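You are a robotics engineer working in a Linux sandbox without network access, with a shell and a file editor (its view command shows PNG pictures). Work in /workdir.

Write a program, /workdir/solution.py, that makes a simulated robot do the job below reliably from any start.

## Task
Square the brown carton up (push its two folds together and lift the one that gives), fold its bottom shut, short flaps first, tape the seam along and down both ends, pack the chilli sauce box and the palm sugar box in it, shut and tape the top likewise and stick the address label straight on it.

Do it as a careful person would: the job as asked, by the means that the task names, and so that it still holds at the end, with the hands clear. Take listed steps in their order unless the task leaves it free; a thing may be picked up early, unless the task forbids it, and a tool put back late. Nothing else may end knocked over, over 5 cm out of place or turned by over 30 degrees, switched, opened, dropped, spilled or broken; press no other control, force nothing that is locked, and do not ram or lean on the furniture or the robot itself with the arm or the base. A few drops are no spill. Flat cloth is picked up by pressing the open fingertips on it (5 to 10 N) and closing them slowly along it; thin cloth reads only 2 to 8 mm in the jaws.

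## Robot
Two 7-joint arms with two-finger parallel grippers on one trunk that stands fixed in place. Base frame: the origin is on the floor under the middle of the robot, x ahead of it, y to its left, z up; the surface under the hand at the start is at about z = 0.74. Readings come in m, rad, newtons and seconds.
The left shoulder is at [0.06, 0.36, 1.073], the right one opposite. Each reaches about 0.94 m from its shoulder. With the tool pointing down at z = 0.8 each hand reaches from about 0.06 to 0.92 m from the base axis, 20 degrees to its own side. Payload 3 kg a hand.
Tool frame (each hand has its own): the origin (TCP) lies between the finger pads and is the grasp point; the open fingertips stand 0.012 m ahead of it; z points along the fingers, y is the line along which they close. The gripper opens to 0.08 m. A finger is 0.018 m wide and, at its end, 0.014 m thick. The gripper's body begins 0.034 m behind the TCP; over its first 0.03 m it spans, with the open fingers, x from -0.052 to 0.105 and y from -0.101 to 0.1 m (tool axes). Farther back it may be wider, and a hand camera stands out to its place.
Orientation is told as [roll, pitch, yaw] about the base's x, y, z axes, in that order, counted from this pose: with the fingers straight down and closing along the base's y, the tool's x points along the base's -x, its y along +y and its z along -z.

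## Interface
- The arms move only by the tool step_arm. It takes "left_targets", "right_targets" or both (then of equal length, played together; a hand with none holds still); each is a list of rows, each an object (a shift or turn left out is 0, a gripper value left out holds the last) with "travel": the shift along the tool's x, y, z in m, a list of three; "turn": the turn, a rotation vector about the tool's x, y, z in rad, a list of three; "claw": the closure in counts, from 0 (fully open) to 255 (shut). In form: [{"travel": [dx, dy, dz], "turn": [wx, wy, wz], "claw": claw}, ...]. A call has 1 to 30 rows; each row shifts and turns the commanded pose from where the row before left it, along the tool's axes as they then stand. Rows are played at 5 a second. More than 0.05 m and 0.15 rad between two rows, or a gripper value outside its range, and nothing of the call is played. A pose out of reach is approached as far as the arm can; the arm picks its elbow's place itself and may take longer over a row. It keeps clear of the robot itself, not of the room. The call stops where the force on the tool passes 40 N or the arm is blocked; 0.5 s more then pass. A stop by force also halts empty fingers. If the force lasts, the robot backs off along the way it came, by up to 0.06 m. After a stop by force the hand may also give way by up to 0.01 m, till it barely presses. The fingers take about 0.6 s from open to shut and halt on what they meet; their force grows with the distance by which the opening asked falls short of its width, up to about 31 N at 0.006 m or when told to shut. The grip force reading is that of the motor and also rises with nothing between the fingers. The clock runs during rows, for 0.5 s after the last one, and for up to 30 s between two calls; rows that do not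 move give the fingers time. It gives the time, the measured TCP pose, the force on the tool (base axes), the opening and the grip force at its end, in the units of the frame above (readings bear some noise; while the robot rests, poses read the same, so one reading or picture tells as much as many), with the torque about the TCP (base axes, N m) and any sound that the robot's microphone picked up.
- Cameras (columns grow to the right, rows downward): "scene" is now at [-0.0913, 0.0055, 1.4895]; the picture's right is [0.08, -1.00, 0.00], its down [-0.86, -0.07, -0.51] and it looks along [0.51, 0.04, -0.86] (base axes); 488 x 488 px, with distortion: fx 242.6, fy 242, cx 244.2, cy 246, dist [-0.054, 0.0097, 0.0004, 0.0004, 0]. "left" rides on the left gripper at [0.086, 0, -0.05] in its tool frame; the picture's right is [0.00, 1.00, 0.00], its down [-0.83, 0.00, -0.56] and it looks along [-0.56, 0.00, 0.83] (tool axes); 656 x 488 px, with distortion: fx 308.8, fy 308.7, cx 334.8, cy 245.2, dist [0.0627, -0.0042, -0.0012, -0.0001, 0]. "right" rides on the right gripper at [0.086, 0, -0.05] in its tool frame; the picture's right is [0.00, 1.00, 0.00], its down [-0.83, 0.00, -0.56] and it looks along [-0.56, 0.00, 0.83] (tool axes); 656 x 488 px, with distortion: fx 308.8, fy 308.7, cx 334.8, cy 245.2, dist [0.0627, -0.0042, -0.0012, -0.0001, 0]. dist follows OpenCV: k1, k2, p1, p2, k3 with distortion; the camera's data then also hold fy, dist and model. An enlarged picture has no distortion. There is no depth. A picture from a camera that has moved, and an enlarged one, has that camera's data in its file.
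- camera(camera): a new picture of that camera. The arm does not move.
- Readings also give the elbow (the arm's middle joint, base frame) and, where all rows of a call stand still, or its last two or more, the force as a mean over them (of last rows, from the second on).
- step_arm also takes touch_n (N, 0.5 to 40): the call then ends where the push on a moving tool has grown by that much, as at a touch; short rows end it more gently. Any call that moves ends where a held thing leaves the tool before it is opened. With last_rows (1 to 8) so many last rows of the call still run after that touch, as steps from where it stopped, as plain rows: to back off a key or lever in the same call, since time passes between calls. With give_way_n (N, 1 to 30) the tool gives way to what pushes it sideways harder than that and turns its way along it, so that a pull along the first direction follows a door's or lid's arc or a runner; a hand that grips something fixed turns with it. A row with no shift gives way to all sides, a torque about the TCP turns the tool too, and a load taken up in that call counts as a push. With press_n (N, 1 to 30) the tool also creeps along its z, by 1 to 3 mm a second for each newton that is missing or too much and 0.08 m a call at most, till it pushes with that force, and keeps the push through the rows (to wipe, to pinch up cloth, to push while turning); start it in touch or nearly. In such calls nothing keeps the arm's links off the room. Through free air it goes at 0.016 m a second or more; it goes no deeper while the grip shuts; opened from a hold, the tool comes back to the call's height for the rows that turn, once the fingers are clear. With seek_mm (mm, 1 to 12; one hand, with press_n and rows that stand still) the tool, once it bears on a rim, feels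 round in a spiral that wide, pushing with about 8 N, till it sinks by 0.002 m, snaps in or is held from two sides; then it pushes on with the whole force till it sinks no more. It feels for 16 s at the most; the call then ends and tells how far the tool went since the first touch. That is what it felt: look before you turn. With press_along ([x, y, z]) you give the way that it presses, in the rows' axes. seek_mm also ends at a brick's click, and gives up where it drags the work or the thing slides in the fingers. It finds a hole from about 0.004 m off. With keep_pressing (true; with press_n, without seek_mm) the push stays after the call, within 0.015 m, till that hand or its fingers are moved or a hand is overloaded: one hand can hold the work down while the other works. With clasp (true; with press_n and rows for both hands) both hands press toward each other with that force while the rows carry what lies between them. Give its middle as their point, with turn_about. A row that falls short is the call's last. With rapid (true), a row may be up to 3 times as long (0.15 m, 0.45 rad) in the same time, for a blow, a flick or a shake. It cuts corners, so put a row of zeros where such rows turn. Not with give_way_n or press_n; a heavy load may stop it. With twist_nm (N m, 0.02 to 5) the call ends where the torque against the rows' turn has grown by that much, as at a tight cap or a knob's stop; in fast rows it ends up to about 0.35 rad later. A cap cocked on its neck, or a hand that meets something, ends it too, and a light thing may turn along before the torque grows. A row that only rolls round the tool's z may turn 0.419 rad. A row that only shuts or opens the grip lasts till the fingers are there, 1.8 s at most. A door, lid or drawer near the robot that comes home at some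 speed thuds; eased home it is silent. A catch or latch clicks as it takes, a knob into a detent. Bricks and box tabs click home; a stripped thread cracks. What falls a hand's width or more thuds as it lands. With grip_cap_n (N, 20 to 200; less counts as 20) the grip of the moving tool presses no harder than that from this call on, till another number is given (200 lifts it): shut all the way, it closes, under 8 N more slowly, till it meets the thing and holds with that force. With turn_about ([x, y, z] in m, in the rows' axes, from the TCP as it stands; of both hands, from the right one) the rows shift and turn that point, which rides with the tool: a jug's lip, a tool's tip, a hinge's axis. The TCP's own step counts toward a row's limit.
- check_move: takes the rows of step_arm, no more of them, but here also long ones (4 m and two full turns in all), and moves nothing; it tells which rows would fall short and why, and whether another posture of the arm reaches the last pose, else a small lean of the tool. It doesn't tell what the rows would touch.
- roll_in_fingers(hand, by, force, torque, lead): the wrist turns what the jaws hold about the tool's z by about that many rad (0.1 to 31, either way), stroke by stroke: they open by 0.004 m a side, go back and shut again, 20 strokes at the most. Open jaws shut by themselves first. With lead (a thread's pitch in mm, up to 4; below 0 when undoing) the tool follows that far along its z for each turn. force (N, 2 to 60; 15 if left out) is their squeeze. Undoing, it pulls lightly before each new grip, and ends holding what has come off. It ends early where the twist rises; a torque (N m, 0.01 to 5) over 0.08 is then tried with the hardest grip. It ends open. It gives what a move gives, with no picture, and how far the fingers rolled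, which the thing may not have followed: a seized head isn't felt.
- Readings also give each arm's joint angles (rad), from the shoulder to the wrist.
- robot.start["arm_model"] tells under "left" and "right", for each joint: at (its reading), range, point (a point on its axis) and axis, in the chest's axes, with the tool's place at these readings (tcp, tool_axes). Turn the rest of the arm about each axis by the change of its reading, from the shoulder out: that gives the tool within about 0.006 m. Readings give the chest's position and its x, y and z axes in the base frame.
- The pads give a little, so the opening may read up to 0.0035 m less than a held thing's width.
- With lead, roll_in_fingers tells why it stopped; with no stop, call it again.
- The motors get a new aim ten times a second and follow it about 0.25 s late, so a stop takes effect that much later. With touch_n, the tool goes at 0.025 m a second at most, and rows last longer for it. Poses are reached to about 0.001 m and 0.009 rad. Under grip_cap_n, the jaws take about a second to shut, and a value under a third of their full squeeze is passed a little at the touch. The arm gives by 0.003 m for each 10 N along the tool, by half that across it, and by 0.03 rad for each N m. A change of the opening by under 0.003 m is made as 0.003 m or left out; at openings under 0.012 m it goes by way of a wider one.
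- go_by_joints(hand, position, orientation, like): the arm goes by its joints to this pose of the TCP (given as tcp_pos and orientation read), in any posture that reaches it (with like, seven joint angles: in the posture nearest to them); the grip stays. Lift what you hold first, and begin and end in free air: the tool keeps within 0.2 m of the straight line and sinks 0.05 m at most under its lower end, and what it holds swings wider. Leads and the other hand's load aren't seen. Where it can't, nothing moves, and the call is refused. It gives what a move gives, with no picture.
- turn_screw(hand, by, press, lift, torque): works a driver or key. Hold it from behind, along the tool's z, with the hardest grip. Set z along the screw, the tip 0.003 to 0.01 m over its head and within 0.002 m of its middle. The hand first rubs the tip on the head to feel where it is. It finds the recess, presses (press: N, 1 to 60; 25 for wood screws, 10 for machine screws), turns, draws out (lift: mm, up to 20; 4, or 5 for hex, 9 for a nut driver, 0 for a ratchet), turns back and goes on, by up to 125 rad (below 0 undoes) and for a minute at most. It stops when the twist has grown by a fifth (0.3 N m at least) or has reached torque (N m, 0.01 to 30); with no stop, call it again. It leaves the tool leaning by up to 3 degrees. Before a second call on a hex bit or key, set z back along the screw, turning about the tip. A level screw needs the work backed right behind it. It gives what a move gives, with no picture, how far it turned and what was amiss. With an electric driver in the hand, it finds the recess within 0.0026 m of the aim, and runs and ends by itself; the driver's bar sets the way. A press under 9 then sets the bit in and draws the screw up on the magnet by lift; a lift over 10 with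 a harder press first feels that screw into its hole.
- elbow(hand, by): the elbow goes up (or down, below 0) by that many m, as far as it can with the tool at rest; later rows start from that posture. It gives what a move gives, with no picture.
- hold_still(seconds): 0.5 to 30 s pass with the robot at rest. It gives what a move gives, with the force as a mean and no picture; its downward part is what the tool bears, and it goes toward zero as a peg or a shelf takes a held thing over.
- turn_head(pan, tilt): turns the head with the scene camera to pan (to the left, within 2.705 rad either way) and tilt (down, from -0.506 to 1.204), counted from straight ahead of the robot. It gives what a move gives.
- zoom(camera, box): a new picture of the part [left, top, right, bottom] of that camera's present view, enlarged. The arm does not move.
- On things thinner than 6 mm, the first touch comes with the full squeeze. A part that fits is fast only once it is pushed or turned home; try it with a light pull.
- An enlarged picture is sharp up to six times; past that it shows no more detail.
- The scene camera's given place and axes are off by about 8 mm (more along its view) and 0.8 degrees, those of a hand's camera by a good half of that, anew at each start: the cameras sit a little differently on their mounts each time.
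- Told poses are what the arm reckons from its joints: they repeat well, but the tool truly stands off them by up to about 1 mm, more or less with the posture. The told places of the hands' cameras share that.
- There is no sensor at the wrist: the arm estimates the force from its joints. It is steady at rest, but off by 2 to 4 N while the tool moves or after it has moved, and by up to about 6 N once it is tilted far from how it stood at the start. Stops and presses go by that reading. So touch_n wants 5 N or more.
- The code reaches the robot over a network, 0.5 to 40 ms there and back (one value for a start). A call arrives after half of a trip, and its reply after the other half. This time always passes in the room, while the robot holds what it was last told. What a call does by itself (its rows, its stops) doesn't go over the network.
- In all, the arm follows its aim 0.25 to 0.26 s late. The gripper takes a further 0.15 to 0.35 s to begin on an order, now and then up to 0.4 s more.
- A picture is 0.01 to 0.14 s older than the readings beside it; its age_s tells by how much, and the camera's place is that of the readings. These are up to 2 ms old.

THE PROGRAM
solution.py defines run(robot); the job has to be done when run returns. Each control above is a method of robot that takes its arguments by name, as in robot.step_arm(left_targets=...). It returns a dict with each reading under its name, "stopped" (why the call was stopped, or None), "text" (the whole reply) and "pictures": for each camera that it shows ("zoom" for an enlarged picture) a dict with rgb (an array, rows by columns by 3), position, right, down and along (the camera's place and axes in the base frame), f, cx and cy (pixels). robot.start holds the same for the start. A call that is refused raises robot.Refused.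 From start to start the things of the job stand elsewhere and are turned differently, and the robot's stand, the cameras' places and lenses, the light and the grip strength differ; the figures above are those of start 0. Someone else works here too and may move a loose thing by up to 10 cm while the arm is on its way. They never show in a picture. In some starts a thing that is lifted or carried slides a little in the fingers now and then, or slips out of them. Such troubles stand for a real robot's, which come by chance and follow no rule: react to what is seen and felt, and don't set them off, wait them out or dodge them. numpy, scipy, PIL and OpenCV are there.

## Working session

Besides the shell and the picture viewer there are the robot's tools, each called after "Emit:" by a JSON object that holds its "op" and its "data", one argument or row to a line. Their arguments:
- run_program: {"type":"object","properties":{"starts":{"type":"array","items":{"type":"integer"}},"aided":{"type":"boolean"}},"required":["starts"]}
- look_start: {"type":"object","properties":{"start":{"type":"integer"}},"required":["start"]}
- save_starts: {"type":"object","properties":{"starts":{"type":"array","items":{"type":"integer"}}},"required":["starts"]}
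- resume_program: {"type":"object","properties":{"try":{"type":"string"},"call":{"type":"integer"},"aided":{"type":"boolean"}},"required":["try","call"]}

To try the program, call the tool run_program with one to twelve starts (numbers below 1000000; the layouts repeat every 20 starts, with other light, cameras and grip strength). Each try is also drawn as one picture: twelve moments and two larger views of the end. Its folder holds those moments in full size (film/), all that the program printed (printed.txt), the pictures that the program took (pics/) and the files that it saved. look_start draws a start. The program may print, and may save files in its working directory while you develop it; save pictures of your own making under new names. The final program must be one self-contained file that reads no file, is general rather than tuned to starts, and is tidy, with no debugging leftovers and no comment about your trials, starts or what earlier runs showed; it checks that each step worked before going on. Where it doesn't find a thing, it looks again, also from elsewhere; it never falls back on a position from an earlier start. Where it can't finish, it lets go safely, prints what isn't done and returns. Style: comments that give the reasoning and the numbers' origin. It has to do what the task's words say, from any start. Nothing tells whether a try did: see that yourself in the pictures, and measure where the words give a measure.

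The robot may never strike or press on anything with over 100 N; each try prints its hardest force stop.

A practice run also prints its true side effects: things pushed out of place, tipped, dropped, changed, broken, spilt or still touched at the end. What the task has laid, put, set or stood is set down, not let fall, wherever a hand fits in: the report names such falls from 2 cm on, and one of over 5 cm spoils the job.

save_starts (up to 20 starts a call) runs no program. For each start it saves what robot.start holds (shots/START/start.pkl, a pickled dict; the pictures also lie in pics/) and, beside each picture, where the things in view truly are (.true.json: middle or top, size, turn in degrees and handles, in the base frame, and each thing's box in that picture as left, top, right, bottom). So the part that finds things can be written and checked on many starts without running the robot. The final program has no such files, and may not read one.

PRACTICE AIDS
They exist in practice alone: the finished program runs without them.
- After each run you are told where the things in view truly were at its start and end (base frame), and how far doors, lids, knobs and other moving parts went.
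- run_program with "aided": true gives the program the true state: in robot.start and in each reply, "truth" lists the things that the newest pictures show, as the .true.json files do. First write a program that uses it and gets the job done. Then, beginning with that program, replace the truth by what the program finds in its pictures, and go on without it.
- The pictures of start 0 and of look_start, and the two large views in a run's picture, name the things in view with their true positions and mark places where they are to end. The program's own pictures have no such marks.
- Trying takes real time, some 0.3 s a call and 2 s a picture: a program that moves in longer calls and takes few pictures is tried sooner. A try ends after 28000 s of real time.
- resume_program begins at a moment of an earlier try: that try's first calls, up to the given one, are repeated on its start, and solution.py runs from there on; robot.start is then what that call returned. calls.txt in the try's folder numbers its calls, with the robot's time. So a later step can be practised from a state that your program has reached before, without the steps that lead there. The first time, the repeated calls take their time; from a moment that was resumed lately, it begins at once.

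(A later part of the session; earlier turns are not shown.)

```bash
cd /workdir/dev; cat carton.py flaps.py
```

```text
# ---------------------------------------------------------------- carton
# In the carton's place, y runs along the seam to the left and x away from the robot.
HALF_LONG, HALF_WIDE = 0.122, 0.087  # to the middle of the board, which is 4 mm thick
BOARD = 0.002                        # half that thickness
WALL, FLAP = 0.101, 0.086
RIM_BOTTOM_UP = TABLE + FLAP + WALL  # height of the long flaps' creases; the short flaps' lie a board lower
RIM_UPRIGHT = TABLE + BOARD + WALL
REST = {"left": (np.array([0.42, 0.33, 1.08]), down()), "right": (np.array([0.45, -0.50, 1.08]), down())}
ELBOW_UP = (0, -0.1, 0, 2.4, 0, 0.85, 0)


def withdraw(arms, hands=HANDS):
    for hand in hands:
        p, R = arms.aim[hand]
        arms.go(hand, (at_height(p, max(p[2], 1.05)), R))
        arms.swing(hand, REST[hand], ELBOW_UP)


def fold_hands(hinge, short_up, long_up, squeeze, leans, overlap, lift=0.0):
    """Both hands at the two folds of the sleeve, whose lower walls rise from the crease at `hinge`.

    Each fold bears on the inner side of a pair of fingers, `overlap` above their tips.
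    """
    long_out, short_out = rot(X, long_up) @ -Z, rot(X, -short_up) @ -Z
    crease = (TABLE + lift + 2 * BOARD * cos(min(short_up, long_up))) * Z
    folds = (crease + 0.24 * rot(X, long_up) @ Y, crease - 0.17 * rot(X, -short_up) @ Y)
    across = unit(folds[0] - folds[1])
    poses = []
    for side, fold, lean in zip((1, -1), folds, leans):
        R = leaning(side * Y, lean)
        # The creases lie on the board's inner face; the finger meets the outer edge of one of the two walls.
        edge = fold + 2 * BOARD * max(side * long_out, -side * short_out, key=lambda out: out @ R[:, 0])
        p = edge - side * across * squeeze / 2 - R @ (-0.009, 0, TIP - overlap)
        p[2] = max(p[2], TABLE + 0.0015 + TIP * cos(lean) + 0.009 * abs(sin(lean)))
        poses += hinge.way([(p, R, claw(0.06))])
    return poses


# Rise of the short and the long wall (deg), squeeze (m), the hands' leans (deg), overlap (m), lift (m) and
# share of the way to the work place.  Once the left fold is up, the two folds are kept level, so that the
# push runs square to the fingers.  The creases spring back, so they are bent on to 132 degrees (they lock
# at 135) before the long wall is laid down.  The left hand leans just enough to clear the wall above it.
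SQUARING = (
    (0, 5, 0.014, (-5, -3), 0.007, 0, 0), (0, 15, 0.012, (0, -3), 0.007, 0, 0), (0, 30, 0.010, (0, -3), 0.007, 0, 0),
    (12, 32, 0.008, (3, 0), 0.008, 0, 0), (25, 33, 0.006, (5, 3), 0.010, 0, 0), (36, 33, 0.004, (7, 5), 0.011, 0, 0),
    (44, 34, 0.004, (9, 5), 0.011, 0.003, 0), (54, 37, 0.004, (13, 5), 0.011, 0.003, 0.5),
    (64, 40, 0.004, (19, 5), 0.011, 0.003, 1), (75, 43, 0.004, (28, 5), 0.011, 0, 1), (86, 46, 0.003, (38, 5), 0.011, 0, 1),
    (86, 28, 0.002, (38, 5), 0.009, 0, 1), (87, 14, 0.001, (34, 5), 0.007, 0, 1), (88, 5, 0, (30, 5), 0.005, 0, 1))


def square_up(arms, hinge, work):
    """Push the folds together and lift the left one; ends with the sleeve on its long wall at `work`."""
    wide = fold_hands(hinge, 0, 0, -0.016, (-5, -3), 0.008)
    for height, step in ((0.92, 0.045), (0.775, 0.045), (wide[0][0][2], 0.005)):
        arms.move(*[(at_height(p, height), R, c) for p, R, c in wide], step=step)
    arms.move(*fold_hands(hinge, 0, 0, 0.014, (-5, -3), 0.008), step=0.003); show(arms,'squeezed')
    end = work(0, -0.12, 0)
    for *shape, share in SQUARING:
        spot = hinge.origin + share * (end - hinge.origin)
        arms.move(*fold_hands(Place(*spot[:2], hinge.yaw + share * (work.yaw - hinge.yaw)), *shape), step=0.01)
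        show(arms,shape[:2])
        if shape[0] in (36,64,86): pk(arms)
    along = work.axes @ Y
    arms.move([arms.shifted("left", 0.02 * along), arms.shifted("left", 0.03 * along + 0.08 * Z)],
              [arms.shifted("right", -0.03 * along), arms.shifted("right", -0.08 * along)], step=0.02)


def clasp_hands(place, point, roll, lean, gap):
    """Both hands with their spread fingertips on the end walls at `point` = (x, z).

    At roll 0 the cameras point down, at 90 toward the robot, at 180 up; `lean` swings the wrists
    toward the cameras' side, about the line through the fingertips.
    """
    poses = []
    for side in (1, -1):
        R = rot(Y, roll) @ leaning(side * Y, 90 + lean)
        reach = TIP * cos(lean) + 0.009 * abs(sin(lean))
        tip = np.array([point[0], side * (HALF_LONG + BOARD + gap + reach - TIP * cos(lean)), point[1]])
        poses += place.way([(tip - TIP * R[:, 2], R, claw(0.045))])
    return poses


def tip_over(arms, start, end, outline, point, rolls, leans):
    """Clasp the carton by its end walls at `point`, turn its near side up and set it down at `end`.

    `outline` is (half depth, height) of the carton as it stands.
    """
    corners = np.array([(x - point[0], 0, z - point[1]) for x in (-outline[0], outline[0])
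                        for z in (TABLE, TABLE + outline[1])])
    clear = clasp_hands(start, point, rolls[0], leans[0], 0.05)
    arms.move(*clear)
    arms.move(*clasp_hands(start, point, rolls[0], leans[0], 0.004), step=0.01)
    arms.move(*clasp_hands(start, point, rolls[0], leans[0], -0.004), step=0.002); show(arms,'clasp')
    last_x = -(rot(Y, rolls[1] - rolls[0]) @ corners.mean(0))[0]
    ways = []
    for share in np.linspace(0, 1, 1 + round(abs(rolls[1] - rolls[0]) / 7.5)):
        roll = share * (rolls[1] - rolls[0])
        height = TABLE - min((corners @ rot(Y, roll).T)[:, 2])
        spot = start.origin + share * (end.origin - start.origin)
        place = Place(*spot[:2], start.yaw + share * (end.yaw - start.yaw))
        x, lean = point[0] + share * (last_x - point[0]), leans[0] + share * (leans[1] - leans[0])
        ways.append(clasp_hands(place, (x, height + 0.015), rolls[0] + roll, lean, -0.004))
    arms.move(*map(list, zip(*ways)), step=0.015); show(arms,'turned'); pk(arms,'air')
    arms.move(*clasp_hands(end, (last_x, height - 0.001), rolls[1], leans[1], -0.004), step=0.003); show(arms,'down')
    arms.move(*clasp_hands(end, (last_x, height), rolls[1], leans[1], 0.03), step=0.005)


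def side_hands(place, half, top, gap):
    """Both hands pointing down, their open fingers flat on the two walls that lie `half` from the middle."""
    return place.way([(np.array([0, side * (half + gap), top - 0.025]) - R @ (-0.009, 0, TIP), R, OPEN)
                      for side in (1, -1) for R in [leaning(side * Y, 15)]])


def swivel(arms, start, end, half, top):
    """Take the shut carton between both hands and slide it from `start` to `end`."""
    now = np.degrees(np.arctan2(*(arms.aim["left"][0] - arms.aim["right"][0])[:2]))
    if abs(now + start.yaw) > 35:
        over = [side_hands(start.turned(-share * (now + start.yaw)), 0.15, top + 0.1, 0) for share in (2 / 3, 1 / 3)]
        arms.move(*map(list, zip(*over)))
    arms.move(*[[raised(pose, 0.1, OPEN), pose] for pose in side_hands(start, half, top, 0.015)])
    arms.move(*side_hands(start, half, top, -0.002), step=0.004); show(arms,'clasp')
    way = [side_hands(start.toward(end, share), half, top, -0.002) for share in np.linspace(0, 1, 10)[1:]]
    arms.move(*map(list, zip(*way)), step=0.02); show(arms,'swivelled')
    clear = side_hands(end, half, top, 0.015)
    arms.move(*clear, step=0.005)
    arms.move(*[raised(pose, 0.1) for pose in clear])


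def turn_round(arms, carton, work, top):
    """Swap the carton's ends in three turns, as the arms would cross beyond about 60 degrees."""
    swivel(arms, carton, work.turned(45), HALF_LONG + BOARD, top)
    swivel(arms, work.turned(-45), work.turned(45), HALF_WIDE + BOARD, top)
    swivel(arms, work.turned(-45), work, HALF_LONG + BOARD, top)
# ---------------------------------------------------------------- flaps
def on_flap(crease, inward, angle, reach, R, span=(-0.014, 0.014), face=1):
    """The pose in which a fingertip bears on a flap that stands `angle` inward of upright.

    The tip lies `reach` from the crease, on the flap's outer face (1) or its inner one (-1);
    `span` is where the tip is along the tool's y (shut fingers, if left out).
    """
    corners = np.array([(x, y, TIP) for x in (-0.009, 0.009) for y in span]) @ R.T
    along = cos(angle) * Z + sin(angle) * inward
    normal = face * (sin(angle) * Z - cos(angle) * inward)
    sideways = np.cross(along, normal)
    tip = corners.mean(0)
    return (crease + (reach - tip @ along) * along - (tip @ sideways) * sideways
            + (BOARD - (corners @ normal).min()) * normal, R)


def raised(pose, by, *closure):
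    return (pose[0] + by * Z, pose[1], *closure)


def spread(arms, carton, rim, both):
    """Bend the far long flap outward, and with `both` the near one too; they spring back halfway.

    The empty carton weighs 1 N, so the pushes must cancel, or else the left hand holds the near flap.
    The hands lean apart diagonally, which keeps the left wrist from the right forearm.
    """
    near, far = [[(*on_flap(np.array([side * HALF_WIDE, 0, rim]), -side * X, angle, reach, R, face=-1), SHUT)
                  for angle, reach in ((16, 0.072), (0, 0.07), (-20, 0.068), (-40, 0.066), (-65, 0.064), (-90, 0.062))]
                 for side, R in ((-1, leaning(rot(Z, -60) @ -X, 28)), (1, leaning(rot(Z, -45) @ X, 20)))]
    if not both:
        near = [(np.array([-HALF_WIDE, 0.085, rim + FLAP - 0.011]), leaning(Y, 30), claw(0.04))] * len(far)
    ways = carton.way(near), carton.way(far)
    arms.move(*[[raised(way[0], 0.07, way[0][2]), way[0]] for way in ways])
    if not both:
        arms.grip("left", SHUT); show(arms,'pinched')
    arms.move(*[[pose[:2] for pose in way[1:]] for way in ways], step=0.01); show(arms,'out'); pk(arms)
    arms.move(*[[way[-2][:2], way[-3][:2]] for way in ways], step=0.025)
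    if not both:
        arms.grip("left", claw(0.04))
    arms.move(*[raised(way[-3], 0.08) for way in ways], step=0.025)


def shut_flaps(arms, carton, rim, both):
    """Fold the short flaps, then the near and the far long one; ends with the left hand holding these two."""
    # The short flaps go in together, so that the pushes cancel.  The right hand's open fingers end on both;
    # it stands 35 mm beyond the seam with its camera over the spread flap, to leave room for the near flap.
    low = rim - 2 * BOARD
    left = [on_flap(np.array([0.012, HALF_LONG, low]), -Y, angle, reach, leaning(Y, 60))
            for angle, reach in ((-14, 0.062), (0, 0.055), (15, 0.043), (35, 0.033), (55, 0.028), (75, 0.028), (88, 0.028), (90, 0.028), (90, 0.028))]
    right = [on_flap(np.array([0.035, -HALF_LONG, low]), Y, angle, reach, down(180), span=(0.040, 0.054))
             for angle, reach in ((-14, 0.074), (0, 0.072), (18, 0.071), (33, 0.07), (44, 0.07), (52, 0.07), (60, 0.07), (75, 0.072), (90, 0.075))]
    arms.go("right", (arms.aim["right"][0], down(90)))  # the wrist can only get round this way
    arms.move(carton.way([raised(left[0], 0.06, SHUT), left[0]]), carton.way([raised(right[0], 0.06, OPEN), right[0]]))
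    arms.move(carton.way(left[1:4]), carton.way(right[1:4]), step=0.008); show(arms,'35'); pk(arms)
    arms.move(carton.way(left[4:]), carton.way(right[4:]), step=0.008); show(arms,'shorts'); pk(arms)
    joints(arms,'left'); joints(arms,'right')

    # The near flap: the fingertip slides toward the crease as it pushes, which holds the carton down.
    near = [on_flap(np.array([-HALF_WIDE, y, rim]), X, angle, reach, leaning(rot(Z, swing) @ -X, 45))
            for angle, reach, y, swing in ((-62, 0.074, 0.07, -65), (-45, 0.073, 0.07, -65), (-22, 0.072, 0.07, -65), (0, 0.07, 0.07, -65),
                                           (20, 0.063, 0.07, -65), (42, 0.056, 0.07, -65), (65, 0.052, 0.07, -55), (90, 0.05, 0.07, -45))]
    near = near if both else near[2:]
    R = near[0][1]
    clear = arms.shifted("left", carton.axes @ (0, 0.06, 0.04))
    arms.go("left", [clear] + carton.way([(np.array([-0.19, 0.16, rim + 0.1]), R), (near[0][0] + (-0.025, 0.015, 0.02), R), near[0]]))
    arms.go("left", carton.way(near[1:-2]), step=0.008); show(arms,'near 42'); pk(arms); joints(arms,'left')
    # Half shut, it already keeps the short flaps down, so the right hand can leave.
    arms.go("right", [arms.shifted("right", 0.09 * Z), *carton.way([(np.array([0.1, -0.08, rim + 0.12]), leaning(-Y, 13), claw(0.06))])])
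    arms.go("left", carton.way(near[-2:]), step=0.008); show(arms,'near 90'); pk(arms)

    # The far flap is drawn in by the farther of two open fingers; the nearer one then lands on the near flap.
    R = leaning(-Y, 13)
    far = [on_flap(np.array([HALF_WIDE, -0.075, rim]), -X, angle, reach, R, span=(-0.044, -0.030))
           for angle, reach in ((-30, 0.076), (-15, 0.076), (0, 0.075), (20, 0.07), (45, 0.06), (70, 0.053), (90, 0.05))]
    behind = (np.array([HALF_WIDE + FLAP + 0.005, -0.075, rim + 0.04]) - R @ (0, -0.030, TIP), R)
    arms.go("right", carton.way([raised(behind, 0.06), behind]))
    arms.go("right", carton.way(far[:3]), step=0.008); show(arms,'far 0'); pk(arms)
    arms.go("right", carton.way(far[3:]), step=0.008); show(arms,'far 90'); pk(arms)

    R = leaning(Y, 20)
    hold = on_flap(np.array([0, 0.095, rim]), -X, 90, 0, R)
    arms.go("left", [arms.shifted("left", carton.axes @ (-0.02, 0.02, 0.04)), *carton.way([raised(hold, 0.04, claw(0.06)), raised(hold, 0.01)])])
    arms.go("left", carton.way([raised(hold, -0.002)]), step=0.004)
    arms.shift("right", carton.axes @ (0, -0.03, 0.08)); show(arms,'held'); pk(arms)
```

```bash
cd /workdir/dev; cat gun.py boxes.py label.py dbg.py; cat /tmp/r.py
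```

```text
# ---------------------------------------------------------------- tape gun
# The gun's own axes: u from the handle to the roller, v across (it tapes toward -v), w up as it lies.
GUN_MID = 0.769
GUN_GRIP = np.array([-0.095, -0.017, 0.005])
GUN_SLANT = 43
ROLLER = np.array([0.1415, -0.0495, 0.0])
GUN_TOE = np.array([0.1535, -0.0495, -0.029])


def gun_hand(point, where, axes, slant=GUN_SLANT):
    """The hand's pose that has the gun's `point` at `where`, with the gun's axes as given."""
    return where + axes @ (GUN_GRIP - point), axes @ rot(Y, -slant) @ down()


def raising_way(gun, heading):
    """From the gun lying at `gun` to upright, its toe on the table for as long as it would droop."""
    toe = gun(*GUN_TOE[:2], TABLE + 0.0005)
    pivot = np.array([min(toe[0], 0.64), toe[1], toe[2]])
    way = []
    for pitch, swing, slide, lift in ((0, 0, 0, 0), (10, 0, 0.2, 0), (20, 0, 0.45, 0), (30, 0, 0.7, 0), (40, 0, 1, 0),
                                      (48, 0.1, 1, 0), (55, 0.2, 1, 0), (61, 0.3, 1, 0), (66, 0.4, 1, 0), (70, 0.5, 1, 0.001),
                                      (76, 0.65, 1, 0.008), (83, 0.8, 1, 0.02), (90, 1, 1, 0.04)):
        axes = rot(Z, gun.yaw + swing * (heading + 180 - gun.yaw)) @ rot(Y, pitch)
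        way.append(gun_hand(GUN_TOE, toe + slide * (pivot - toe) + lift * Z, axes))
    return way


def taping_pose(carton, top, y, z, beta, slant=45):
    """The roller's axis at `y` along the seam and `z` over the top, the handle `beta` ahead of upright."""
    axes = np.column_stack([(0, -sin(beta), -cos(beta)), (0, -cos(beta), sin(beta)), -X])
    return carton.way([gun_hand(ROLLER, np.array([0, y, top + z]), axes, slant)])[0]


def take_gun(arms, gun, heading):
    way = raising_way(gun, heading)
    p, R = way[0]
    arms.go("right", [(at_height(arms.aim["right"][0], 1.08), arms.aim["right"][1]), (at_height(p, 1.0), R, claw(0.06)), (p + 0.05 * Z, R)])
    arms.go("right", (p, R), step=0.01)
    arms.grip("right", SHUT); gk(arms,'gripped'); arms.robot.camera(camera='right')
    arms.go("right", way[1:], step=0.03); gk(arms,'up'); arms.robot.camera(camera='right'); joints(arms,'right')


def hold_seam(arms, carton, top):
    pose = on_flap(np.array([0, 0.095, top - 2 * BOARD]), -X, 90, 0, leaning(Y, 20))
    arms.go("left", carton.way([raised(pose, 0.06, claw(0.06)), raised(pose, 0.005)]))
    arms.go("left", carton.way([raised(pose, -0.004)]), step=0.003)


def lay_strip(arms, carton, top, until):
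    def roll(*points, step):
        arms.go("right", [taping_pose(carton, top, *point) for point in points], step=step)

    wall = -(HALF_LONG + BOARD + 0.012)
    roll((wall - 0.03, -0.04, -30), (wall - 0.015, -0.04, -62), step=0.03); joints(arms,'right')
    for y in np.arange(wall - 0.006, wall + 0.012, 0.0015):
        roll((y, -0.04, -62), step=0.0015)
        if arms.heard("rip"):
            break
    else:
        raise Trouble("the tape does not take on the end wall")
    show(arms,'rip at %.4f'%y,['right'])
    roll((y + 0.0005, -0.035, -62), (y + 0.0005, 0, -62), step=0.004)
    roll((y, 0.014, -55), (y + 0.008, 0.02, -25), (-0.120, 0.018, 5), step=0.015)
    roll((-0.120, 0.009, 5), step=0.003); show(arms,'on top',['right'])
    roll((-0.06, 0.009, 5), step=0.01); show(arms,'-0.06',['right'])
    if until > -0.06:
        arms.go("left", [arms.shifted("left", carton.axes @ (0, 0.02, 0.05)), (carton(0, 0.42, top + 0.12), carton.axes @ leaning(Y, 20))])
        roll((until, 0.009, 5), step=0.012); show(arms,'end',['right'])
    roll((until, 0.03, 0), (min(until - 0.13, -0.2), 0.04, -10), step=0.025); show(arms,'off',['right'])


def put_gun(arms, gun, heading):
    arms.go("right", raising_way(gun, heading)[::-1], step=0.03)
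    arms.grip("right", claw(0.06))
    arms.go("right", [arms.shifted("right", 0.1 * Z), (at_height(arms.aim["right"][0], 1.05), down(gun.yaw))])
# ---------------------------------------------------------------- boxes
def box_hand(box, height, heading):
    """Fingers down across the box, at whichever of its two headings is nearer to `heading`."""
    return box(0, 0, height), down(heading + wrap(box.yaw - heading, 180))


def move_box(arms, box, top, spot):
    p, R = box_hand(box, top - 0.01, -20)
    arms.go("left", [(at_height(p, 0.93), R, OPEN), (p + 0.04 * Z, R)])
    arms.go("left", (p, R), step=0.015)
    arms.grip("left", SHUT); arms.rest(); show(arms,'gripped',['left'])
    arms.shift("left", 0.01*Z); arms.rest(); show(arms,'lifted',['left'])
    q, S = spot(0, 0, p[2]), rot(Z, wrap(spot.yaw - box.yaw, 180)) @ R
    arms.go("left", [(p + 0.07 * Z, R), (q + 0.07 * Z, S), (q + 0.01 * Z, S)], step=0.03)
    arms.go("left", (q, S), step=0.004)
    arms.grip("left", OPEN)
    arms.shift("left", 0.12 * Z)


def pack_box(arms, box, size, carton, side, roll, height):
    p, R = box_hand(box, TABLE + size[2] - 0.004, -45)
    arms.go("left", [(at_height(p, 1.03), R, OPEN), (p + 0.04 * Z, R)])
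    arms.go("left", (p, R), step=0.015)
    arms.grip("left", SHUT); show(arms,'gripped',['left'])
    level, S = carton.axes @ down(-90), carton.axes @ rot(Y, -side * roll) @ down(-90)
    q = carton(side * 0.028, -0.02, height)
    arms.go("left", [(at_height(p, 1.02), R), (carton(0, -0.02, 1.02), level), (carton(0.01*side, -0.02, 0.92), level), (at_height(q, 0.88), S)], step=0.03); show(arms,'over',['left'])
    arms.go("left", (q, S), step=0.006); show(arms,'down',['left']); pk(arms)
    arms.grip("left", claw(size[1] + 0.008))
    arms.go("left", [(q + 0.03 * Z - 0.005*side*carton.axes@X, S)], step=0.006)
    arms.go("left", [(carton(0, -0.02, 0.92), level), (carton(0, -0.02, 1.02), level)]); show(arms,'out',['left'])
# ---------------------------------------------------------------- label
LABEL_HALF = 0.057
LABEL_HEIGHT = 0.815


def label_hand(place, x, z, pitch, *closure):
    """The left hand with its fingertips at (x, z) of `place`, pointing `pitch` ahead of straight down."""
    R = place.axes @ rot(Y, -pitch) @ down(90)
    return (place(x, 0, z) - TIP * R[:, 2], R, *closure)
# ---- debugging helpers
def _proj(pic,P):
    d=np.atleast_2d(P)-pic['position']
    x,y,z=d@pic['right'],d@pic['down'],d@pic['along']; x=x/z;y=y/z
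    k=pic['dist'] if 'dist' in pic else [0]*5
    r2=x*x+y*y; f=1+k[0]*r2+k[1]*r2*r2
    return np.c_[pic['f']*x*f+pic['cx'],pic.get('fy',pic['f'])*y*f+pic['cy']]
_S={}
def snap(a,P=None,half=70,cam='scene'):
    if P is None: r=a.robot.camera(camera=cam)
    else:
        if cam!='scene' or 'sc' not in _S: _S['sc' if cam=='scene' else 'h']=a.robot.camera(camera=cam)['pictures'][cam]
        base=_S['sc' if cam=='scene' else 'h']
        u,v=_proj(base,P)[0]; H,W=base['rgb'].shape[:2]
        u=np.clip(u,half,W-half); v=np.clip(v,half,H-half)
        r=a.robot.zoom(camera=cam,box=[int(u-half),int(v-half),int(u+half),int(v+half)])
    _S['T']={t['name']:t for t in r.get('truth',[])}
    return _S['T']
def show(a,tag='',hands=HANDS):
    print(tag,*[f"{h[0]}:{np.round(a.pose(h)[0],3)} F{np.round(a.force(h),1)} w{a.width(h)}" for h in hands],*[l for l in a.reading['text'].split('head pan')[-1].split('\n')[1:] if 'stops so far' not in l])
def joints(a,h): print(h,'q',np.round(a.reading[h+'_joint angles'],2),'elbow',np.round(a.reading[h+'_elbow'],2))
def pk(a,tag='',P=(0.55,-0.1,0.88),half=75):
    T=snap(a,np.array(P),half)
    s=' '.join('%s=%.0f'%(''.join(w[:2] for w in n.split()[2:4]),t['now']) for n,t in sorted(T.items()) if 'now' in t and 'carton' in n and (abs(t['now'])>2.5) and 'back wall' not in n and 'right wall' not in n)
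    c=T.get('brown carton',{})
    print(tag,s,c.get('centre'),c.get('yaw'),c.get('tilt')); return T
CAM_P=np.array([0.086,0,-0.05]); CAM_A=unit([-0.56,0,0.83]); CAM_D=unit([-0.83,0,-0.56])
def look_pose(target,direction,dist,right):
    a=unit(direction); r=np.array(right,float); r=unit(r-a*(r@a)); d=np.cross(a,r)
    R=np.c_[r,d,a]@np.c_[[0,1,0],CAM_D,CAM_A].T
    return np.array(target)-a*dist-R@CAM_P,R
def chk(a,left=None,right=None):
    K={}
    for h,way in zip(HANDS,(left,right)):
        if way is None: continue
        p,R=a.aim[h]; rows=[]
        for w in way:
            rows.append({'travel':(R.T@(w[0]-p)).tolist(),'turn':Rotation.from_matrix(R.T@w[1]).as_rotvec().tolist()}); p,R=w[:2]
        K[h+'_targets']=rows
    return a.robot.check_move(**K)['text']
def gk(a,tag=''):
    p,R=a.pose('right'); T=snap(a,p+R@np.array([-0.07,0,0.07]),70); g=T.get('red tape gun'); s=''
    if g and 'handles' in g:
        c=R.T@(g['centre']-p); h=R.T@(np.array(g['handles'][0])-p); d=c-h
        s='slant %.1f handle in tool %s'%(np.degrees(np.arctan2(d[2],-d[0])),np.round(h,4))
    print(tag,s,'F',np.round(a.force('right'),1),'w',a.width('right'))
class Spy:
    def __init__(s,r): s.r=r; s.start=r.start; s.Refused=r.Refused; s.n=0; s.last=''
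    def __getattr__(s,k):
        f=getattr(s.r,k)
        def g(**kw):
            o=f(**kw); s.n+=1
            l=[x for x in o.get('text','').splitlines() if 'stops so far' in x]
            if o.get('stopped') or (l and l[0]!=s.last and ': 0' not in l[0]):
                import traceback
                print('SPY',s.n,k,o.get('stopped'),l,[(f.name,f.lineno) for f in traceback.extract_stack() if 'solution' in f.filename or '<' in f.filename][-4:-1])
            if l: s.last=l[0]
            return o
        return g
def run(robot):
    a=Arms(Spy(robot))
    try: job(a)
    except Trouble as e:
        import traceback
        print('TROUBLE',e,[(f.name,f.lineno) for f in traceback.extract_tb(e.__traceback__)][1:]); show(a); joints(a,'left'); joints(a,'right')
```

```bash
cd /workdir/dev; cat sight.py shapes.py; cat /tmp/t.py; cat lib.py
```

```text
# ---------------------------------------------------------------- pictures
# Hue is the angle of (log R/G, log G/B) against the grey table, in degrees.
HUES = {"red": (-45, 28), "brown": (33, 68), "lit brown": (33, 68), "yellow": (66, 120)}
CELL = 0.004


class Picture:
    """A camera's picture; `mount` is the shift (m) and turn (rad) of the true camera against the told one."""

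    def __init__(self, data, mount):
        self.mount = mount
        self.position = np.array(data["position"])
        self.axes = np.column_stack([data[axis] for axis in ("right", "down", "along")])
        self.focal = np.array([data["f"], data.get("fy", data["f"])])
        self.middle = np.array([data["cx"], data["cy"]])
        self.lens = data.get("dist", np.zeros(4))[:4]
        self.size = np.array(data["rgb"].shape[1::-1])
        rgb = cv2.GaussianBlur(data["rgb"].astype(np.float32), (0, 0), 0.7) + 4
        self.chroma = -np.diff(np.log(rgb), axis=2)
        self.warmth = (rgb[..., 0] - rgb[..., 2]) / (rgb[..., 0] + rgb[..., 2])
        self.light = rgb.mean(2)
        self.glare = np.clip((self.light - 170) / 50, 0, 1)
        # Colours are told against the table, which fills the plainer half of the space before the robot.
        pixels = self.project(grid(np.arange(0.4, 0.85, 0.01), np.arange(-0.75, 0.35, 0.01), TABLE))
        pixels = pixels[self.holds(pixels)].astype(int)
        chroma, light = self.chroma[pixels[:, 1], pixels[:, 0]], self.light[pixels[:, 1], pixels[:, 0]]
        plain = np.argsort(chroma.sum(1))[:len(pixels) // 2]
        self.grey, self.table_light = (np.median(chroma[plain], 0), np.median(light[plain])) if len(plain) else (0, 128)
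        self.grey_warmth = np.tanh(np.sum(self.grey) / 2)

    def project(self, points):
        p = ((points - self.position) @ self.axes - self.mount[:3]) @ Rotation.from_rotvec(self.mount[3:]).as_matrix()
        depth = np.maximum(p[..., 2], 0.01)
        x, y = p[..., 0] / depth, p[..., 1] / depth
        k1, k2, p1, p2 = self.lens
        r2 = np.minimum(x * x + y * y, 4)
        bulge = 1 + k1 * r2 + k2 * r2 * r2
        return self.middle + self.focal * np.stack([x * bulge + 2 * p1 * x * y + p2 * (r2 + 2 * x * x),
                                                    y * bulge + 2 * p2 * x * y + p1 * (r2 + 2 * y * y)], -1)

    def scale(self, points):
        """Pixels per metre at these points."""
        return self.focal[0] / np.maximum((points - self.position) @ self.axes[:, 2], 0.01)

    def holds(self, pixels):
        return np.all((pixels >= 1) & (pixels < self.size - 2), -1)

    def read(self, image, pixels):
        return ndimage.map_coordinates(image, [pixels[..., 1], pixels[..., 0]], order=1, mode="nearest")

    def shows(self, colour):
        """Where the picture has this colour, from 0 to 1; glare on the glossy things leaves only a tint."""
        if colour == "dark":
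            return np.clip(3.5 - 4 * self.light / self.table_light, 0, 1)
        if colour == "white":
            return np.clip(self.light / self.table_light - 0.7, 0, 1)
        a, b = np.moveaxis(self.chroma - self.grey, 2, 0)
        hue, (low, high) = np.degrees(np.arctan2(b, a)), HUES[colour]
        depth = np.hypot(a, b) * (1 if "brown" in colour else 1 + 2 * self.glare)
        return np.clip((depth - 0.14) / 0.12, 0, 1) * ((hue > low) & (hue < high))

    def profiles(self, colour, lines):
        """Along lines of pixels that run out of a thing: a measure that falls by about 1 at its edge."""
        light, warmth = self.read(self.light, lines), self.read(self.warmth, lines) - self.grey_warmth
        if colour == "white":
            return 2 * light / light.max(1, keepdims=True)
        if colour == "lit brown":  # only the upper face counts, not the shaded board below it
            return 4 * warmth * light / light.max(1, keepdims=True)
        if colour == "brown":
            return 4 * warmth
        # The boxes' white print and stripes belong to them too.
        return np.clip(np.maximum(3 * warmth, 2.5 * np.log(light / light[:, -1:]) - 0.2), 0, 1)


def grid(xs, ys, z):
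    return np.stack(np.broadcast_arrays(xs[:, None], ys[None, :], z), -1)


def block(xs, ys, zs):
    return np.array([(x, y, z) for x in xs for y in ys for z in zs])


def disc(x, y, radius, zs):
    return np.array([(x + radius * cos(a), y + radius * sin(a), z) for a in range(0, 360, 15) for z in zs])


def hull(points):
    """Indices of the convex outline of points in a plane, counter-clockwise."""
    return cv2.convexHull(np.float32(points), returnPoints=False)[:, 0]


def depth_in(polygon, points):
    """How far the points lie inside a convex, counter-clockwise polygon (below 0: outside)."""
    sides = np.roll(polygon, -1, 0) - polygon
    inward = np.column_stack([-sides[:, 1], sides[:, 0]]) / np.linalg.norm(sides, axis=1)[:, None]
    return (points @ inward.T - (polygon * inward).sum(1)).min(-1)


# A shape is a list of convex parts (corners, colour) in its own place; a part without a colour only hides others.

def search(picture, shape, xs, ys, yaws):
    """The place where the shape's colours stand out best from what is round them, and a score up to 1."""
    reach = int(max(np.abs(corners[:, :2]).max() for corners, _ in shape) * 1.42 / CELL) + 5
    xs, ys = (np.arange(low - reach * CELL, high + reach * CELL, CELL) for low, high in (xs, ys))
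    solids = []
    for corners, colour in shape:
        if colour:
            # A cell is filled if the colour shows at both the part's foot and its top above that cell.
            image = picture.shows(colour)
            levels = [picture.project(grid(xs, ys, z)) for z in (corners[:, 2].min(), corners[:, 2].max())]
            solid = np.min([picture.read(image, px) * picture.holds(px) for px in levels], 0)
            solids.append((corners[hull(corners[:, :2])], np.float32(solid)))
    cells = grid(*[np.arange(-reach, reach + 1) * CELL] * 2, 0)
    best = (-np.inf, None)
    for yaw in yaws:
        score = 0
        for foot, solid in solids:
            depth = depth_in(foot[:, :2], (cells @ rot(Z, yaw))[..., :2])
            inside, ring = depth > 0.001, (depth < -0.004) & (depth > -0.016)
            score += cv2.matchTemplate(solid, np.float32(inside / inside.sum() - ring / ring.sum()), cv2.TM_CCORR)
        i, j = np.unravel_index(score.argmax(), score.shape)
        if score[i, j] / len(solids) > best[0]:
            best = (score[i, j] / len(solids), Place(xs[i + reach], ys[j + reach], yaw))
    return best


def outline(picture, shape, place):
    """Points 4 mm apart on the shape's outline in the picture, their outward normals there and their colours."""
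    rings = []
    for corners, _ in shape:
        pixels = picture.project(place.points(corners))
        order = hull(pixels)
        rings.append((corners[order], pixels[order]))
    points, normals, colours = [], [], []
    for (corners, pixels), (_, colour) in zip(rings, shape):
        for a, b, side in zip(corners, np.roll(corners, -1, 0), np.roll(pixels, -1, 0) - pixels) if colour else ():
            count = round(np.linalg.norm(b - a) / CELL)
            if count < 2 or not side.any():
                continue
            along, normal = a + (b - a) * (np.arange(count)[:, None] + 0.5) / count, unit([side[1], -side[0]])
            seen, out = picture.project(place.points(along)), picture.scale(place.points(along))[:, None] * normal
            free = picture.holds(seen)
            for other in (ring for _, ring in rings if ring is not pixels):
                free &= (depth_in(other, seen + 0.0005 * out) < 0) & (depth_in(other, seen + 0.008 * out) < 0)
            points += list(along[free])
            normals += [normal] * free.sum()
            colours += [colour] * free.sum()
    return np.reshape(points, (-1, 3)), np.reshape(normals, (-1, 2)), np.array(colours)


class Edges:
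    """Where the picture has the steepest edge within `reach` (m) of each point of a shape's outline."""

    def __init__(self, picture, shape, place, reach):
        points, normals, colours = outline(picture, shape, place)
        self.picture, self.count = picture, len(points)
        pixels, scale = picture.project(place.points(points)), picture.scale(place.points(points))
        steps = np.linspace(-1.25, 1.25, 41) * np.maximum(reach * scale, 3)[:, None]
        lines = pixels[:, None] + steps[..., None] * normals[:, None]
        profile = np.zeros(steps.shape)
        for colour in set(colours):
            profile[colours == colour] = picture.profiles(colour, lines[colours == colour])
        fall = -ndimage.gaussian_filter1d(profile, 1.5, axis=1, order=1, mode="nearest")
        rows, peak = np.arange(len(points)), 4 + fall[:, 4:-4].argmax(1)
        before, top, after = (fall[rows, peak + i] for i in (-1, 0, 1))
        offset = steps[rows, peak] + (steps[:, 1] - steps[:, 0]) * (after - before) / np.maximum(2 * (2 * top - before - after), 1e-6)
        contrast = profile[rows, np.maximum(peak - 8, 0)] - profile[rows, np.minimum(peak + 8, 40)]
        found = (contrast > 0.2) & (top >= before) & (top >= after)
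        self.points, self.normals, self.scale = points[found], normals[found], scale[found]
        self.pixels = (pixels + offset[:, None] * normals)[found]

    def misses(self, place):
        """How far (m) the outline at this place lies from the edges found."""
        return ((self.picture.project(place.points(self.points)) - self.pixels) * self.normals).sum(1) / self.scale


def fit(pictures, shape, place, reaches=(0.012, 0.006, 0.004)):
    """Move the shape onto its edges in the pictures; also gives the share of the outline that then lies on one."""
    for reach in reaches:
        edges = [Edges(picture, shape, place, reach) for picture in pictures]
        start = np.array([*place.origin[:2], place.yaw])

        def misses(change):
            # The weak pull toward the start settles what the edges leave open.
            return np.concatenate([e.misses(Place(*(start + change))) for e in edges] + [change * (0.03, 0.03, 0.0001)])

        result = optimize.least_squares(misses, np.zeros(3), loss="cauchy", f_scale=reach / 4, x_scale=(0.001, 0.001, 0.5))
        place = Place(*(start + result.x))
    return place, np.sum(np.abs(result.fun[:-3]) < 0.0025) / max(sum(e.count for e in edges), 20)


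def adjust(views, shape, place):
    """Find the cameras' mounts, and with them the shape's true place, from views (camera, picture, place seen)."""
    cameras = {camera: picture.mount for camera, picture, _ in views}
    # The stated errors of the mounts (8 mm and 0.8 degrees; hands: 0.6 of that) weigh against edges good to 3 mm,
    # since the points along one edge err together.
    spread = np.concatenate([np.repeat((0.008, 0.014), 3) * (1 if camera == "scene" else 0.6) for camera in cameras])
    edges = [Edges(picture, shape, seen, 0.01) for _, picture, seen in views]
    values = np.concatenate([[*place.origin[:2], place.yaw], *cameras.values()])

    def misses(values):
        for mount, part in zip(cameras.values(), values[3:].reshape(-1, 6)):
            mount[:] = part
        return np.concatenate([e.misses(Place(*values[:3])) for e in edges] + [0.003 * values[3:] / spread])

    for reach in (0.01, 0.005, 0.004):
        values = optimize.least_squares(misses, values, loss="soft_l1", f_scale=reach / 4, x_scale="jac").x
        misses(values)
        edges = [Edges(picture, shape, Place(*values[:3]), max(reach / 2, 0.004)) for _, picture, _ in views]
    return Place(*values[:3]), min(np.sum(np.abs(e.misses(Place(*values[:3]))) < 0.0025) / max(e.count, 20) for e in edges)


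class Eyes:
    def __init__(self, robot):
        self.robot = robot
        self.mounts = {camera: np.zeros(6) for camera in ("scene", *HANDS)}
        robot.turn_head(pan=-0.2, tilt=0.85)  # has the whole reach of both arms in view
        self.scene = self.look("scene")

    def look(self, camera):
        return Picture(self.robot.camera(camera=camera)["pictures"][camera], self.mounts[camera])

    def close_up(self, shape, place, margin=0.03):
        """An enlarged picture of the shape from the head, which stays as it is."""
        corners = place.points(np.vstack([corners for corners, _ in shape]))
        pixels = self.scene.project(corners)
        half = min(np.ptp(pixels, axis=0).max() / 2 + margin * self.scene.scale(corners).max(), self.scene.size.min() / 2)
        middle = np.clip((pixels.min(0) + pixels.max(0)) / 2, half, self.scene.size - half)
        box = [int(v) for v in (*(middle - half), *(middle + half))]
        return Picture(self.robot.zoom(camera="scene", box=box)["pictures"]["zoom"], self.mounts["scene"])
# ---------------------------------------------------------------- shapes
def box_shape(size, colour):
    return [(block((-size[0] / 2, size[0] / 2), (-size[1] / 2, size[1] / 2), (TABLE, TABLE + size[2])), colour)]


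def panel(half, ys):
    """A part of the flat carton's upper face, which rises by 6 mm from the left fold to the crease."""
    return np.array([(x, y, np.interp(y, (0.035, 0.205), (0.754, 0.748))) for x in (-half, half) for y in ys]), "lit brown"


# The flat carton's place is the middle of its outline: a long and a short panel with their flaps, and the walls.
FLAT = [panel(0.137, (-0.2025, 0.0325)), panel(0.133, (0.0375, 0.2025)), panel(0.0505, (-0.205, 0.035, 0.205))]
CHILLI, SUGAR = (0.165, 0.055, 0.07), (0.14, 0.052, 0.05)
GUN = [(block((-0.153, -0.024), (-0.028, -0.006), (0.754, 0.784)), "red"), (disc(0.037, 0.010, 0.053, (0.745, 0.793)), "brown")]
FEEDER = [(block((-0.033, 0.085), (-0.06, 0.06), (TABLE, 0.815)), "dark")]
LABEL = [(block((-0.057, 0.057), (-0.038, 0.038), (0.815,)), "white")]
import sys; sys.path.insert(0,'/workdir/dev')
from lib import *
G=mods('core.py','sight.py','shapes.py'); globals().update(G); np.set_printoptions(precision=1,suppress=True,linewidth=200)
ims=[]; RES={}
for n in (100,104,110,117,119):
    fs=sorted(glob.glob(f'/workdir/runs/076_start{n}/pics/*.png'))[3:]; T=things(f'/workdir/shots/{n%20}/pics/*.true.json')
    M={c:np.zeros(6) for c in('scene','left','right')}; D=[data(f) for f in fs]; cams=[f.split('_')[-1][:-4].replace('zoom','scene') for f in fs]
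    pics=[Picture(d,M[c]) for d,c in zip(D,cams)]; t0=time.time()
    s,P=search(pics[0],FLAT,(0.3,0.9),(-0.6,0.3),range(-45,46,3)); views=[]
    for c,p in list(zip(cams,pics))[1:]:
        s,Q=search(p,FLAT,P.origin[0]+np.array([-.05,.05]),P.origin[1]+np.array([-.05,.05]),P.yaw+np.arange(-3,4,3)); Q,q=fit([p],FLAT,Q); views.append((c,p,Q)); print('  %.2f %.2f'%(s,q),end='')
    P,q=adjust(views,FLAT,P); t=T['brown carton']; Q=Place(*t['centre'][:2],t['yaw']+90)
    print('\n',n,'q %.2f'%q,'local',Q.local(P.origin)[:2]*1000,'yaw %.2f'%(P.yaw-Q.yaw),{c:np.r_[m[:3]*1000,np.degrees(m[3:])] for c,m in M.items()},'%.1fs'%(time.time()-t0))
    for name,sh,yaws in(('chilli sauce box',box_shape(CHILLI,'red'),range(0,180,5)),('palm sugar box',box_shape(SUGAR,'yellow'),range(0,180,5))):
        s,B=search(pics[0],sh,(0.3,0.9),(-0.4,0.42),yaws); B,q=fit(pics[:1],sh,B); t=T[name]; print('     ',name,'%.2f %.2f'%(s,q),(B.origin[:2]-t['centre'][:2])*1000,'%.1f'%wrap(B.yaw-t['yaw'],180),end='')
    F,q=fit(pics[:1],FLAT,P); print(' full-zoom',(F.origin-P.origin)[:2]*1000)
    for i,(c,p,_) in enumerate(views):
        e=Edges(p,FLAT,P,0.004); m=e.misses(P)*1000; x,y=e.points[:,0],e.points[:,1]
        g=[(x<-.136),(x>.136),(abs(x+.133)<1e-4),(abs(x-.133)<1e-4),abs(y+.2025)<1e-4,abs(y+.205)<1e-4,abs(y-.2025)<1e-4,abs(y-.205)<1e-4]
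        RES.setdefault(i,[]).append([np.median(m[k]) if k.any() else np.nan for k in g])
    for name,sh,yaws in(('address label',LABEL,[0]),('red tape gun',GUN,[0])):
        t=T.get(name)
        if not t: continue
        B0=Place(*t['centre'][:2],t['yaw']+(90 if 'label' in name else 0))
        for p in (pics[0],pics[4 if 'label' in name else 5]):
            B,q=fit([p],sh,B0); print('     ',name,'%.2f'%q,B0.local(B.origin)[:2]*1000,'%.1f'%(B.yaw-B0.yaw),end='')
    print()
    if n==104: ims=[draw(G,d,p,FLAT,P) for d,p in zip(D,pics)]
tile(ims,2)

for i in RES: print(i,np.nanmean(RES[i],0))import json,glob,pickle,sys,time
import numpy as np, cv2
from PIL import Image
def mods(*fs):
    G={}
    exec(compile('\n\n'.join(open('/workdir/dev/'+f).read() for f in fs),'mods','exec'),G); return G
def data(f):
    p=json.load(open(f.replace('.png','.json'))); p={k:(np.array(v,float) if isinstance(v,list) else v) for k,v in p.items()}
    p['rgb']=np.array(Image.open(f).convert('RGB')); return p
def things(pat): return {t['name']:t for f in sorted(glob.glob(pat))[::-1] for t in json.load(open(f))['things']}
def tile(ims,cols,out='/tmp/m.png'):
    h=max(i.shape[0] for i in ims); w=max(i.shape[1] for i in ims); ims=[np.pad(i,((0,h-i.shape[0]),(0,w-i.shape[1]),(0,0))) for i in ims]
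    ims+=[ims[0]*0]*(-len(ims)%cols); Image.fromarray(np.vstack([np.hstack(ims[i:i+cols]) for i in range(0,len(ims),cols)])).save(out)
def draw(G,d,pic,shape,place,k=1,im=None,reach=0.004):
    if im is None: im=cv2.resize(d['rgb'],None,fx=k,fy=k,interpolation=cv2.INTER_CUBIC)
    P,_,_=G['outline'](pic,shape,place); e=G['Edges'](pic,shape,place,reach)
    for px,c in((pic.project(place.points(P)),(0,255,255)),(e.pixels,(255,0,255))):
        for u in px: cv2.circle(im,tuple(int(v) for v in ((u+.5)*k-.5)*16),12,c,-1,cv2.LINE_AA,4)
    return im
```

```bash
cd /workdir; ls runs | tail -12; ls shots/0 shots/0/pics; cat dev/truth.py dev/mont.py dev/dry.py dev/kin.py; rm -f /tmp/m.png; python3 dev/mont.py 3 600 shots/{19,10,17,0,6,12}/pics/*scene.png; tail -3 runs/071_start21/calls.txt | cut -c1-200
```

```text
070_start21
071_start21
072_start21
073_start21
074_start21
075_start21
076_start100
076_start104
076_start106
076_start110
076_start117
076_start119
shots/0:
pics
start.pkl

shots/0/pics:
000_left.json
000_left.png
000_left.true.json
000_right.json
000_right.png
000_right.true.json
000_scene.json
000_scene.png
000_scene.true.json
# ---- truth-backed perception (development only)
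def T_all(a):
    a.robot.turn_head(pan=-0.15,tilt=0.85); _S.pop('sc',None)
    return snap(a)
def see_flat(T):
    c=T['brown carton']; P=Place(*c['centre'][:2],c['yaw']+90); return Place(*P(0,-0.1185,0)[:2],P.yaw)
def see_box(T,n): t=T[n]; return Place(*t['centre'][:2],wrap(t['yaw'],180))
def see_standing(a,sign=1):
    T=pk(a,'carton'); t=T['brown carton']; yaw=wrap(t['yaw']+90-15,180)+15
    P=Place(*t['centre'][:2],yaw); return Place(*P(sign*0.087,0,0)[:2],yaw)
def see_shut(a):
    T=pk(a,'carton'); t=T['brown carton']; yaw=wrap(t['yaw']+90-15,180)+15
    W=[T['brown carton %s wall'%n]['centre'] for n in ('left','right') if 'brown carton %s wall'%n in T]
    if len(W)==2: d=Place(*np.mean(W,0)[:2],yaw)
    else:
        P=Place(*t['centre'][:2],yaw); i=next(T[n] for n in T if n.startswith('brown carton') and n.split()[2:3] in (['left'],['right'],['back']))
        d=Place(*P(np.sign(P.local(i['centre'])[0])*0.087,0,0)[:2],yaw); print('one wall only')
    print('carton',d); return d
import sys
from PIL import Image, ImageDraw
def mont(files,out='/tmp/m.png',cols=3,w=520):
    ims=[Image.open(f).convert('RGB') for f in files]
    ims=[i.resize((w,int(i.height*w/i.width)),Image.LANCZOS) for i in ims]
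    h=max(i.height for i in ims); rows=(len(ims)+cols-1)//cols
    W=Image.new('RGB',(w*min(cols,len(ims)),h*rows))
    for k,i in enumerate(ims):
        ImageDraw.Draw(i).text((3,3),files[k].split('/')[-1],fill=(255,0,255))
        W.paste(i,((k%cols)*w,(k//cols)*h))
    W.save(out)
if __name__=='__main__':
    mont(sys.argv[3:],cols=int(sys.argv[1]),w=int(sys.argv[2]))
"""kinematic dry run: python3 dry.py  (imports /workdir/solution.py; its dry(a,work) is played for several work places)"""
import sys,runpy,traceback; sys.path.insert(0,'/workdir/dev')
import numpy as np
from kin import ARM,Rot,R2rpy
def segd(a,b,c,d):
    t=np.linspace(0,1,8)[:,None]; P=a+t*(b-a); Q=c+t*(d-c)
    return np.linalg.norm(P[:,None]-Q[None],axis=2).min()
class Fake:
    def __init__(s):
        s.q={h:ARM[h].q0.copy() for h in ARM}; s.c={h:ARM[h].fk(s.q[h])[:2] for h in ARM}; s.log={}; s.w={h:.08 for h in ARM}; s.start=s.read()
    def read(s):
        r={'stopped':None,'text':'','t':0}
        for h in ARM:
            r.update({h+'_tcp_pos':s.c[h][0],h+'_orientation':R2rpy(s.c[h][1]),h+'_contact_force':[0,0,0],h+'_width':s.w[h],h+'_joint angles':s.q[h],h+'_elbow':ARM[h].fk(s.q[h])[2][3]})
        return r
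    def step_arm(s,left_targets=None,right_targets=None,**k):
        fr=[f for f in traceback.extract_stack() if f.filename.endswith('solution.py') and f.name not in('move','go','shift','grip')][-1]
        key=(fr.name,fr.lineno); T={'left':left_targets,'right':right_targets}
        n=len(left_targets or right_targets); acc=0
        for i in range(n):
            for h in ARM:
                if not T[h]: continue
                row=T[h][i]; p,R=s.c[h]
                tr,tu=np.array(row.get('travel',[0,0,0])),np.array(row.get('turn',[0,0,0.]))
                assert np.linalg.norm(tr)<=0.05 and np.linalg.norm(tu)<=0.15
                s.c[h]=(p+R@tr,R@Rot.from_rotvec(tu).as_matrix()); acc+=np.linalg.norm(tr)/0.05+np.linalg.norm(tu)/0.2
            if acc<1 and i<n-1: continue
            acc=0; L={}
            for h in ARM:
                if T[h]:
                    s.q[h],e=ARM[h].ik(*s.c[h],s.q[h],it=14,null=0.06); m=ARM[h].margin(s.q[h])
                    o=s.log.setdefault(key+(h,),[0,9,0,9,None]); o[0]=max(o[0],e)
                    if m.min()<o[1]: o[1]=m.min(); o[2]=m.argmin()+1; o[4]=s.q[h].copy()
                p,R,P,A=ARM[h].fk(s.q[h]); L[h]=[P[0],P[3],P[4],p-0.21*R[:,2],p-0.1*R[:,2]]
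            d=min(segd(L['left'][i],L['left'][i+1],L['right'][j],L['right'][j+1]) for i in range(4) for j in range(4))
            for h in ARM:
                if key+(h,) in s.log: s.log[key+(h,)][3]=min(s.log[key+(h,)][3],d)
        return s.read()
    def hold_still(s,**k): return s.read()
    def turn_head(s,**k): return s.read()
    def go_by_joints(s,hand,position,orientation,like=None):
        from base import rpy2R
        s.c[hand]=(np.array(position),rpy2R(orientation)); s.q[hand],e=ARM[hand].ik(*s.c[hand],np.array(like,float),it=60,null=0.0); 
        if e>1e-3: print('go_by_joints unreachable',e)
        return s.read()
def one(w):
    G=runpy.run_path('/workdir/solution.py'); g=G['dry'].__globals__
    for n in('show','pk','joints','snap','gk'): g[n]=lambda *a,**k:None
    f=Fake(); G['dry'](G['Arms'](f),G['Place'](*w)); out=[str(w)]
    for k,o in f.log.items():
        if o[0]>0.004 or o[1]<LIM or o[3]<0.15: out.append('   %s:%d %s err %.3f margin %.2f (q%d) gap %.2f q %s'%(*k,*o[:4],np.round(o[4],1)))
    return '\n'.join(out[:MAXN])
LIM=0.12; MAXN=7
if __name__=='__main__':
    from multiprocessing import Pool
    W=[eval(x) for x in sys.argv[1:]] or [(0.53,-0.08,15),(0.47,-0.08,15),(0.52,-0.25,15),(0.605,-0.11,15),(0.55,-0.25,15)]
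    for r in Pool(2).map(one,W): print(r)
import numpy as np, pickle, sys
sys.path.insert(0,'/workdir/dev')
from base import *
class Arm:
    def __init__(s,m,chest=np.array([0,0,1.073])):
        s.q0=np.array(m['at']); s.lim=np.array(m['range']); s.pt=np.array(m['point'])+chest
        s.ax=np.array([unit(a) for a in m['axis']]); s.tcp=np.array(m['tcp'])+chest; s.R=np.array(m['tool_axes']).T
        u,_,v=np.linalg.svd(s.R); s.R=u@v
    def fk(s,q):
        R=np.eye(3);t=np.zeros(3);P=[];A=[]
        Rs=Rot.from_rotvec(s.ax*(q-s.q0)[:,None]).as_matrix()
        for i in range(7):
            P.append(R@s.pt[i]+t);A.append(R@s.ax[i])
            t=t+R@(s.pt[i]-Rs[i]@s.pt[i]);R=R@Rs[i]
        return R@s.tcp+t,R@s.R,np.array(P),np.array(A)
    def ik(s,p,R,q,it=30,null=0.1):
        q=q.copy(); mid=s.lim.mean(1); half=(s.lim[:,1]-s.lim[:,0])/2
        for k in range(it):
            p0,Ra,P,A=s.fk(q)
            e=np.r_[p-p0,0.3*Rot.from_matrix(R@Ra.T).as_rotvec()]
            J=np.r_[np.cross(A,p0-P).T,0.3*A.T]
            Ji=J.T@np.linalg.inv(J@J.T+1e-4*np.eye(6))
            u=(q-mid)/half
            g=-null*u**5/half*(k<it-6)*3
            dq=Ji@e+(np.eye(7)-Ji@J)@g
            q=np.clip(q+dq*min(1,0.3/max(1e-9,np.abs(dq).max())),s.lim[:,0],s.lim[:,1])
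            if k>8 and np.linalg.norm(e)<1e-4 and np.abs(dq).max()<2e-3: break
        p0,Ra,P,A=s.fk(q)
        return q,np.linalg.norm(p-p0)+0.3*Rot.from_matrix(R@Ra.T).magnitude()
    def margin(s,q): return np.minimum(q-s.lim[:,0],s.lim[:,1]-q)
    def path(s,way,q=None,verbose=False):
        q=s.q0.copy() if q is None else q; p0,Ra,_,_=s.fk(q); worst=0; mm=np.ones(7)*9; out=[]
        for p,R in [w[:2] for w in way]:
            rv=Rot.from_matrix(Ra.T@R).as_rotvec(); n=int(max(np.linalg.norm(p-p0)/0.06,np.linalg.norm(rv)/0.25))+1; w=0
            for j in range(1,n+1):
                q,e=s.ik(p0+(p-p0)*j/n,Ra@Rot.from_rotvec(rv*j/n).as_matrix(),q); w=max(w,e); mm=np.minimum(mm,s.margin(q))
            p0,Ra=p,R; out.append((w,q.copy())); worst=max(worst,w)
            if verbose: print('  p',np.round(p,3),'err %.3f'%w,'q',np.round(q,2),'elbow',np.round(s.fk(q)[2][3],2))
        return worst,mm,out
D=pickle.load(open('/workdir/shots/4/start.pkl','rb'))
ARM={h:Arm(D['arm_model'][h]) for h in('left','right')}
303 509.4 s camera
304 510.4 s step_arm
305 513.1 s go_by_joints
```

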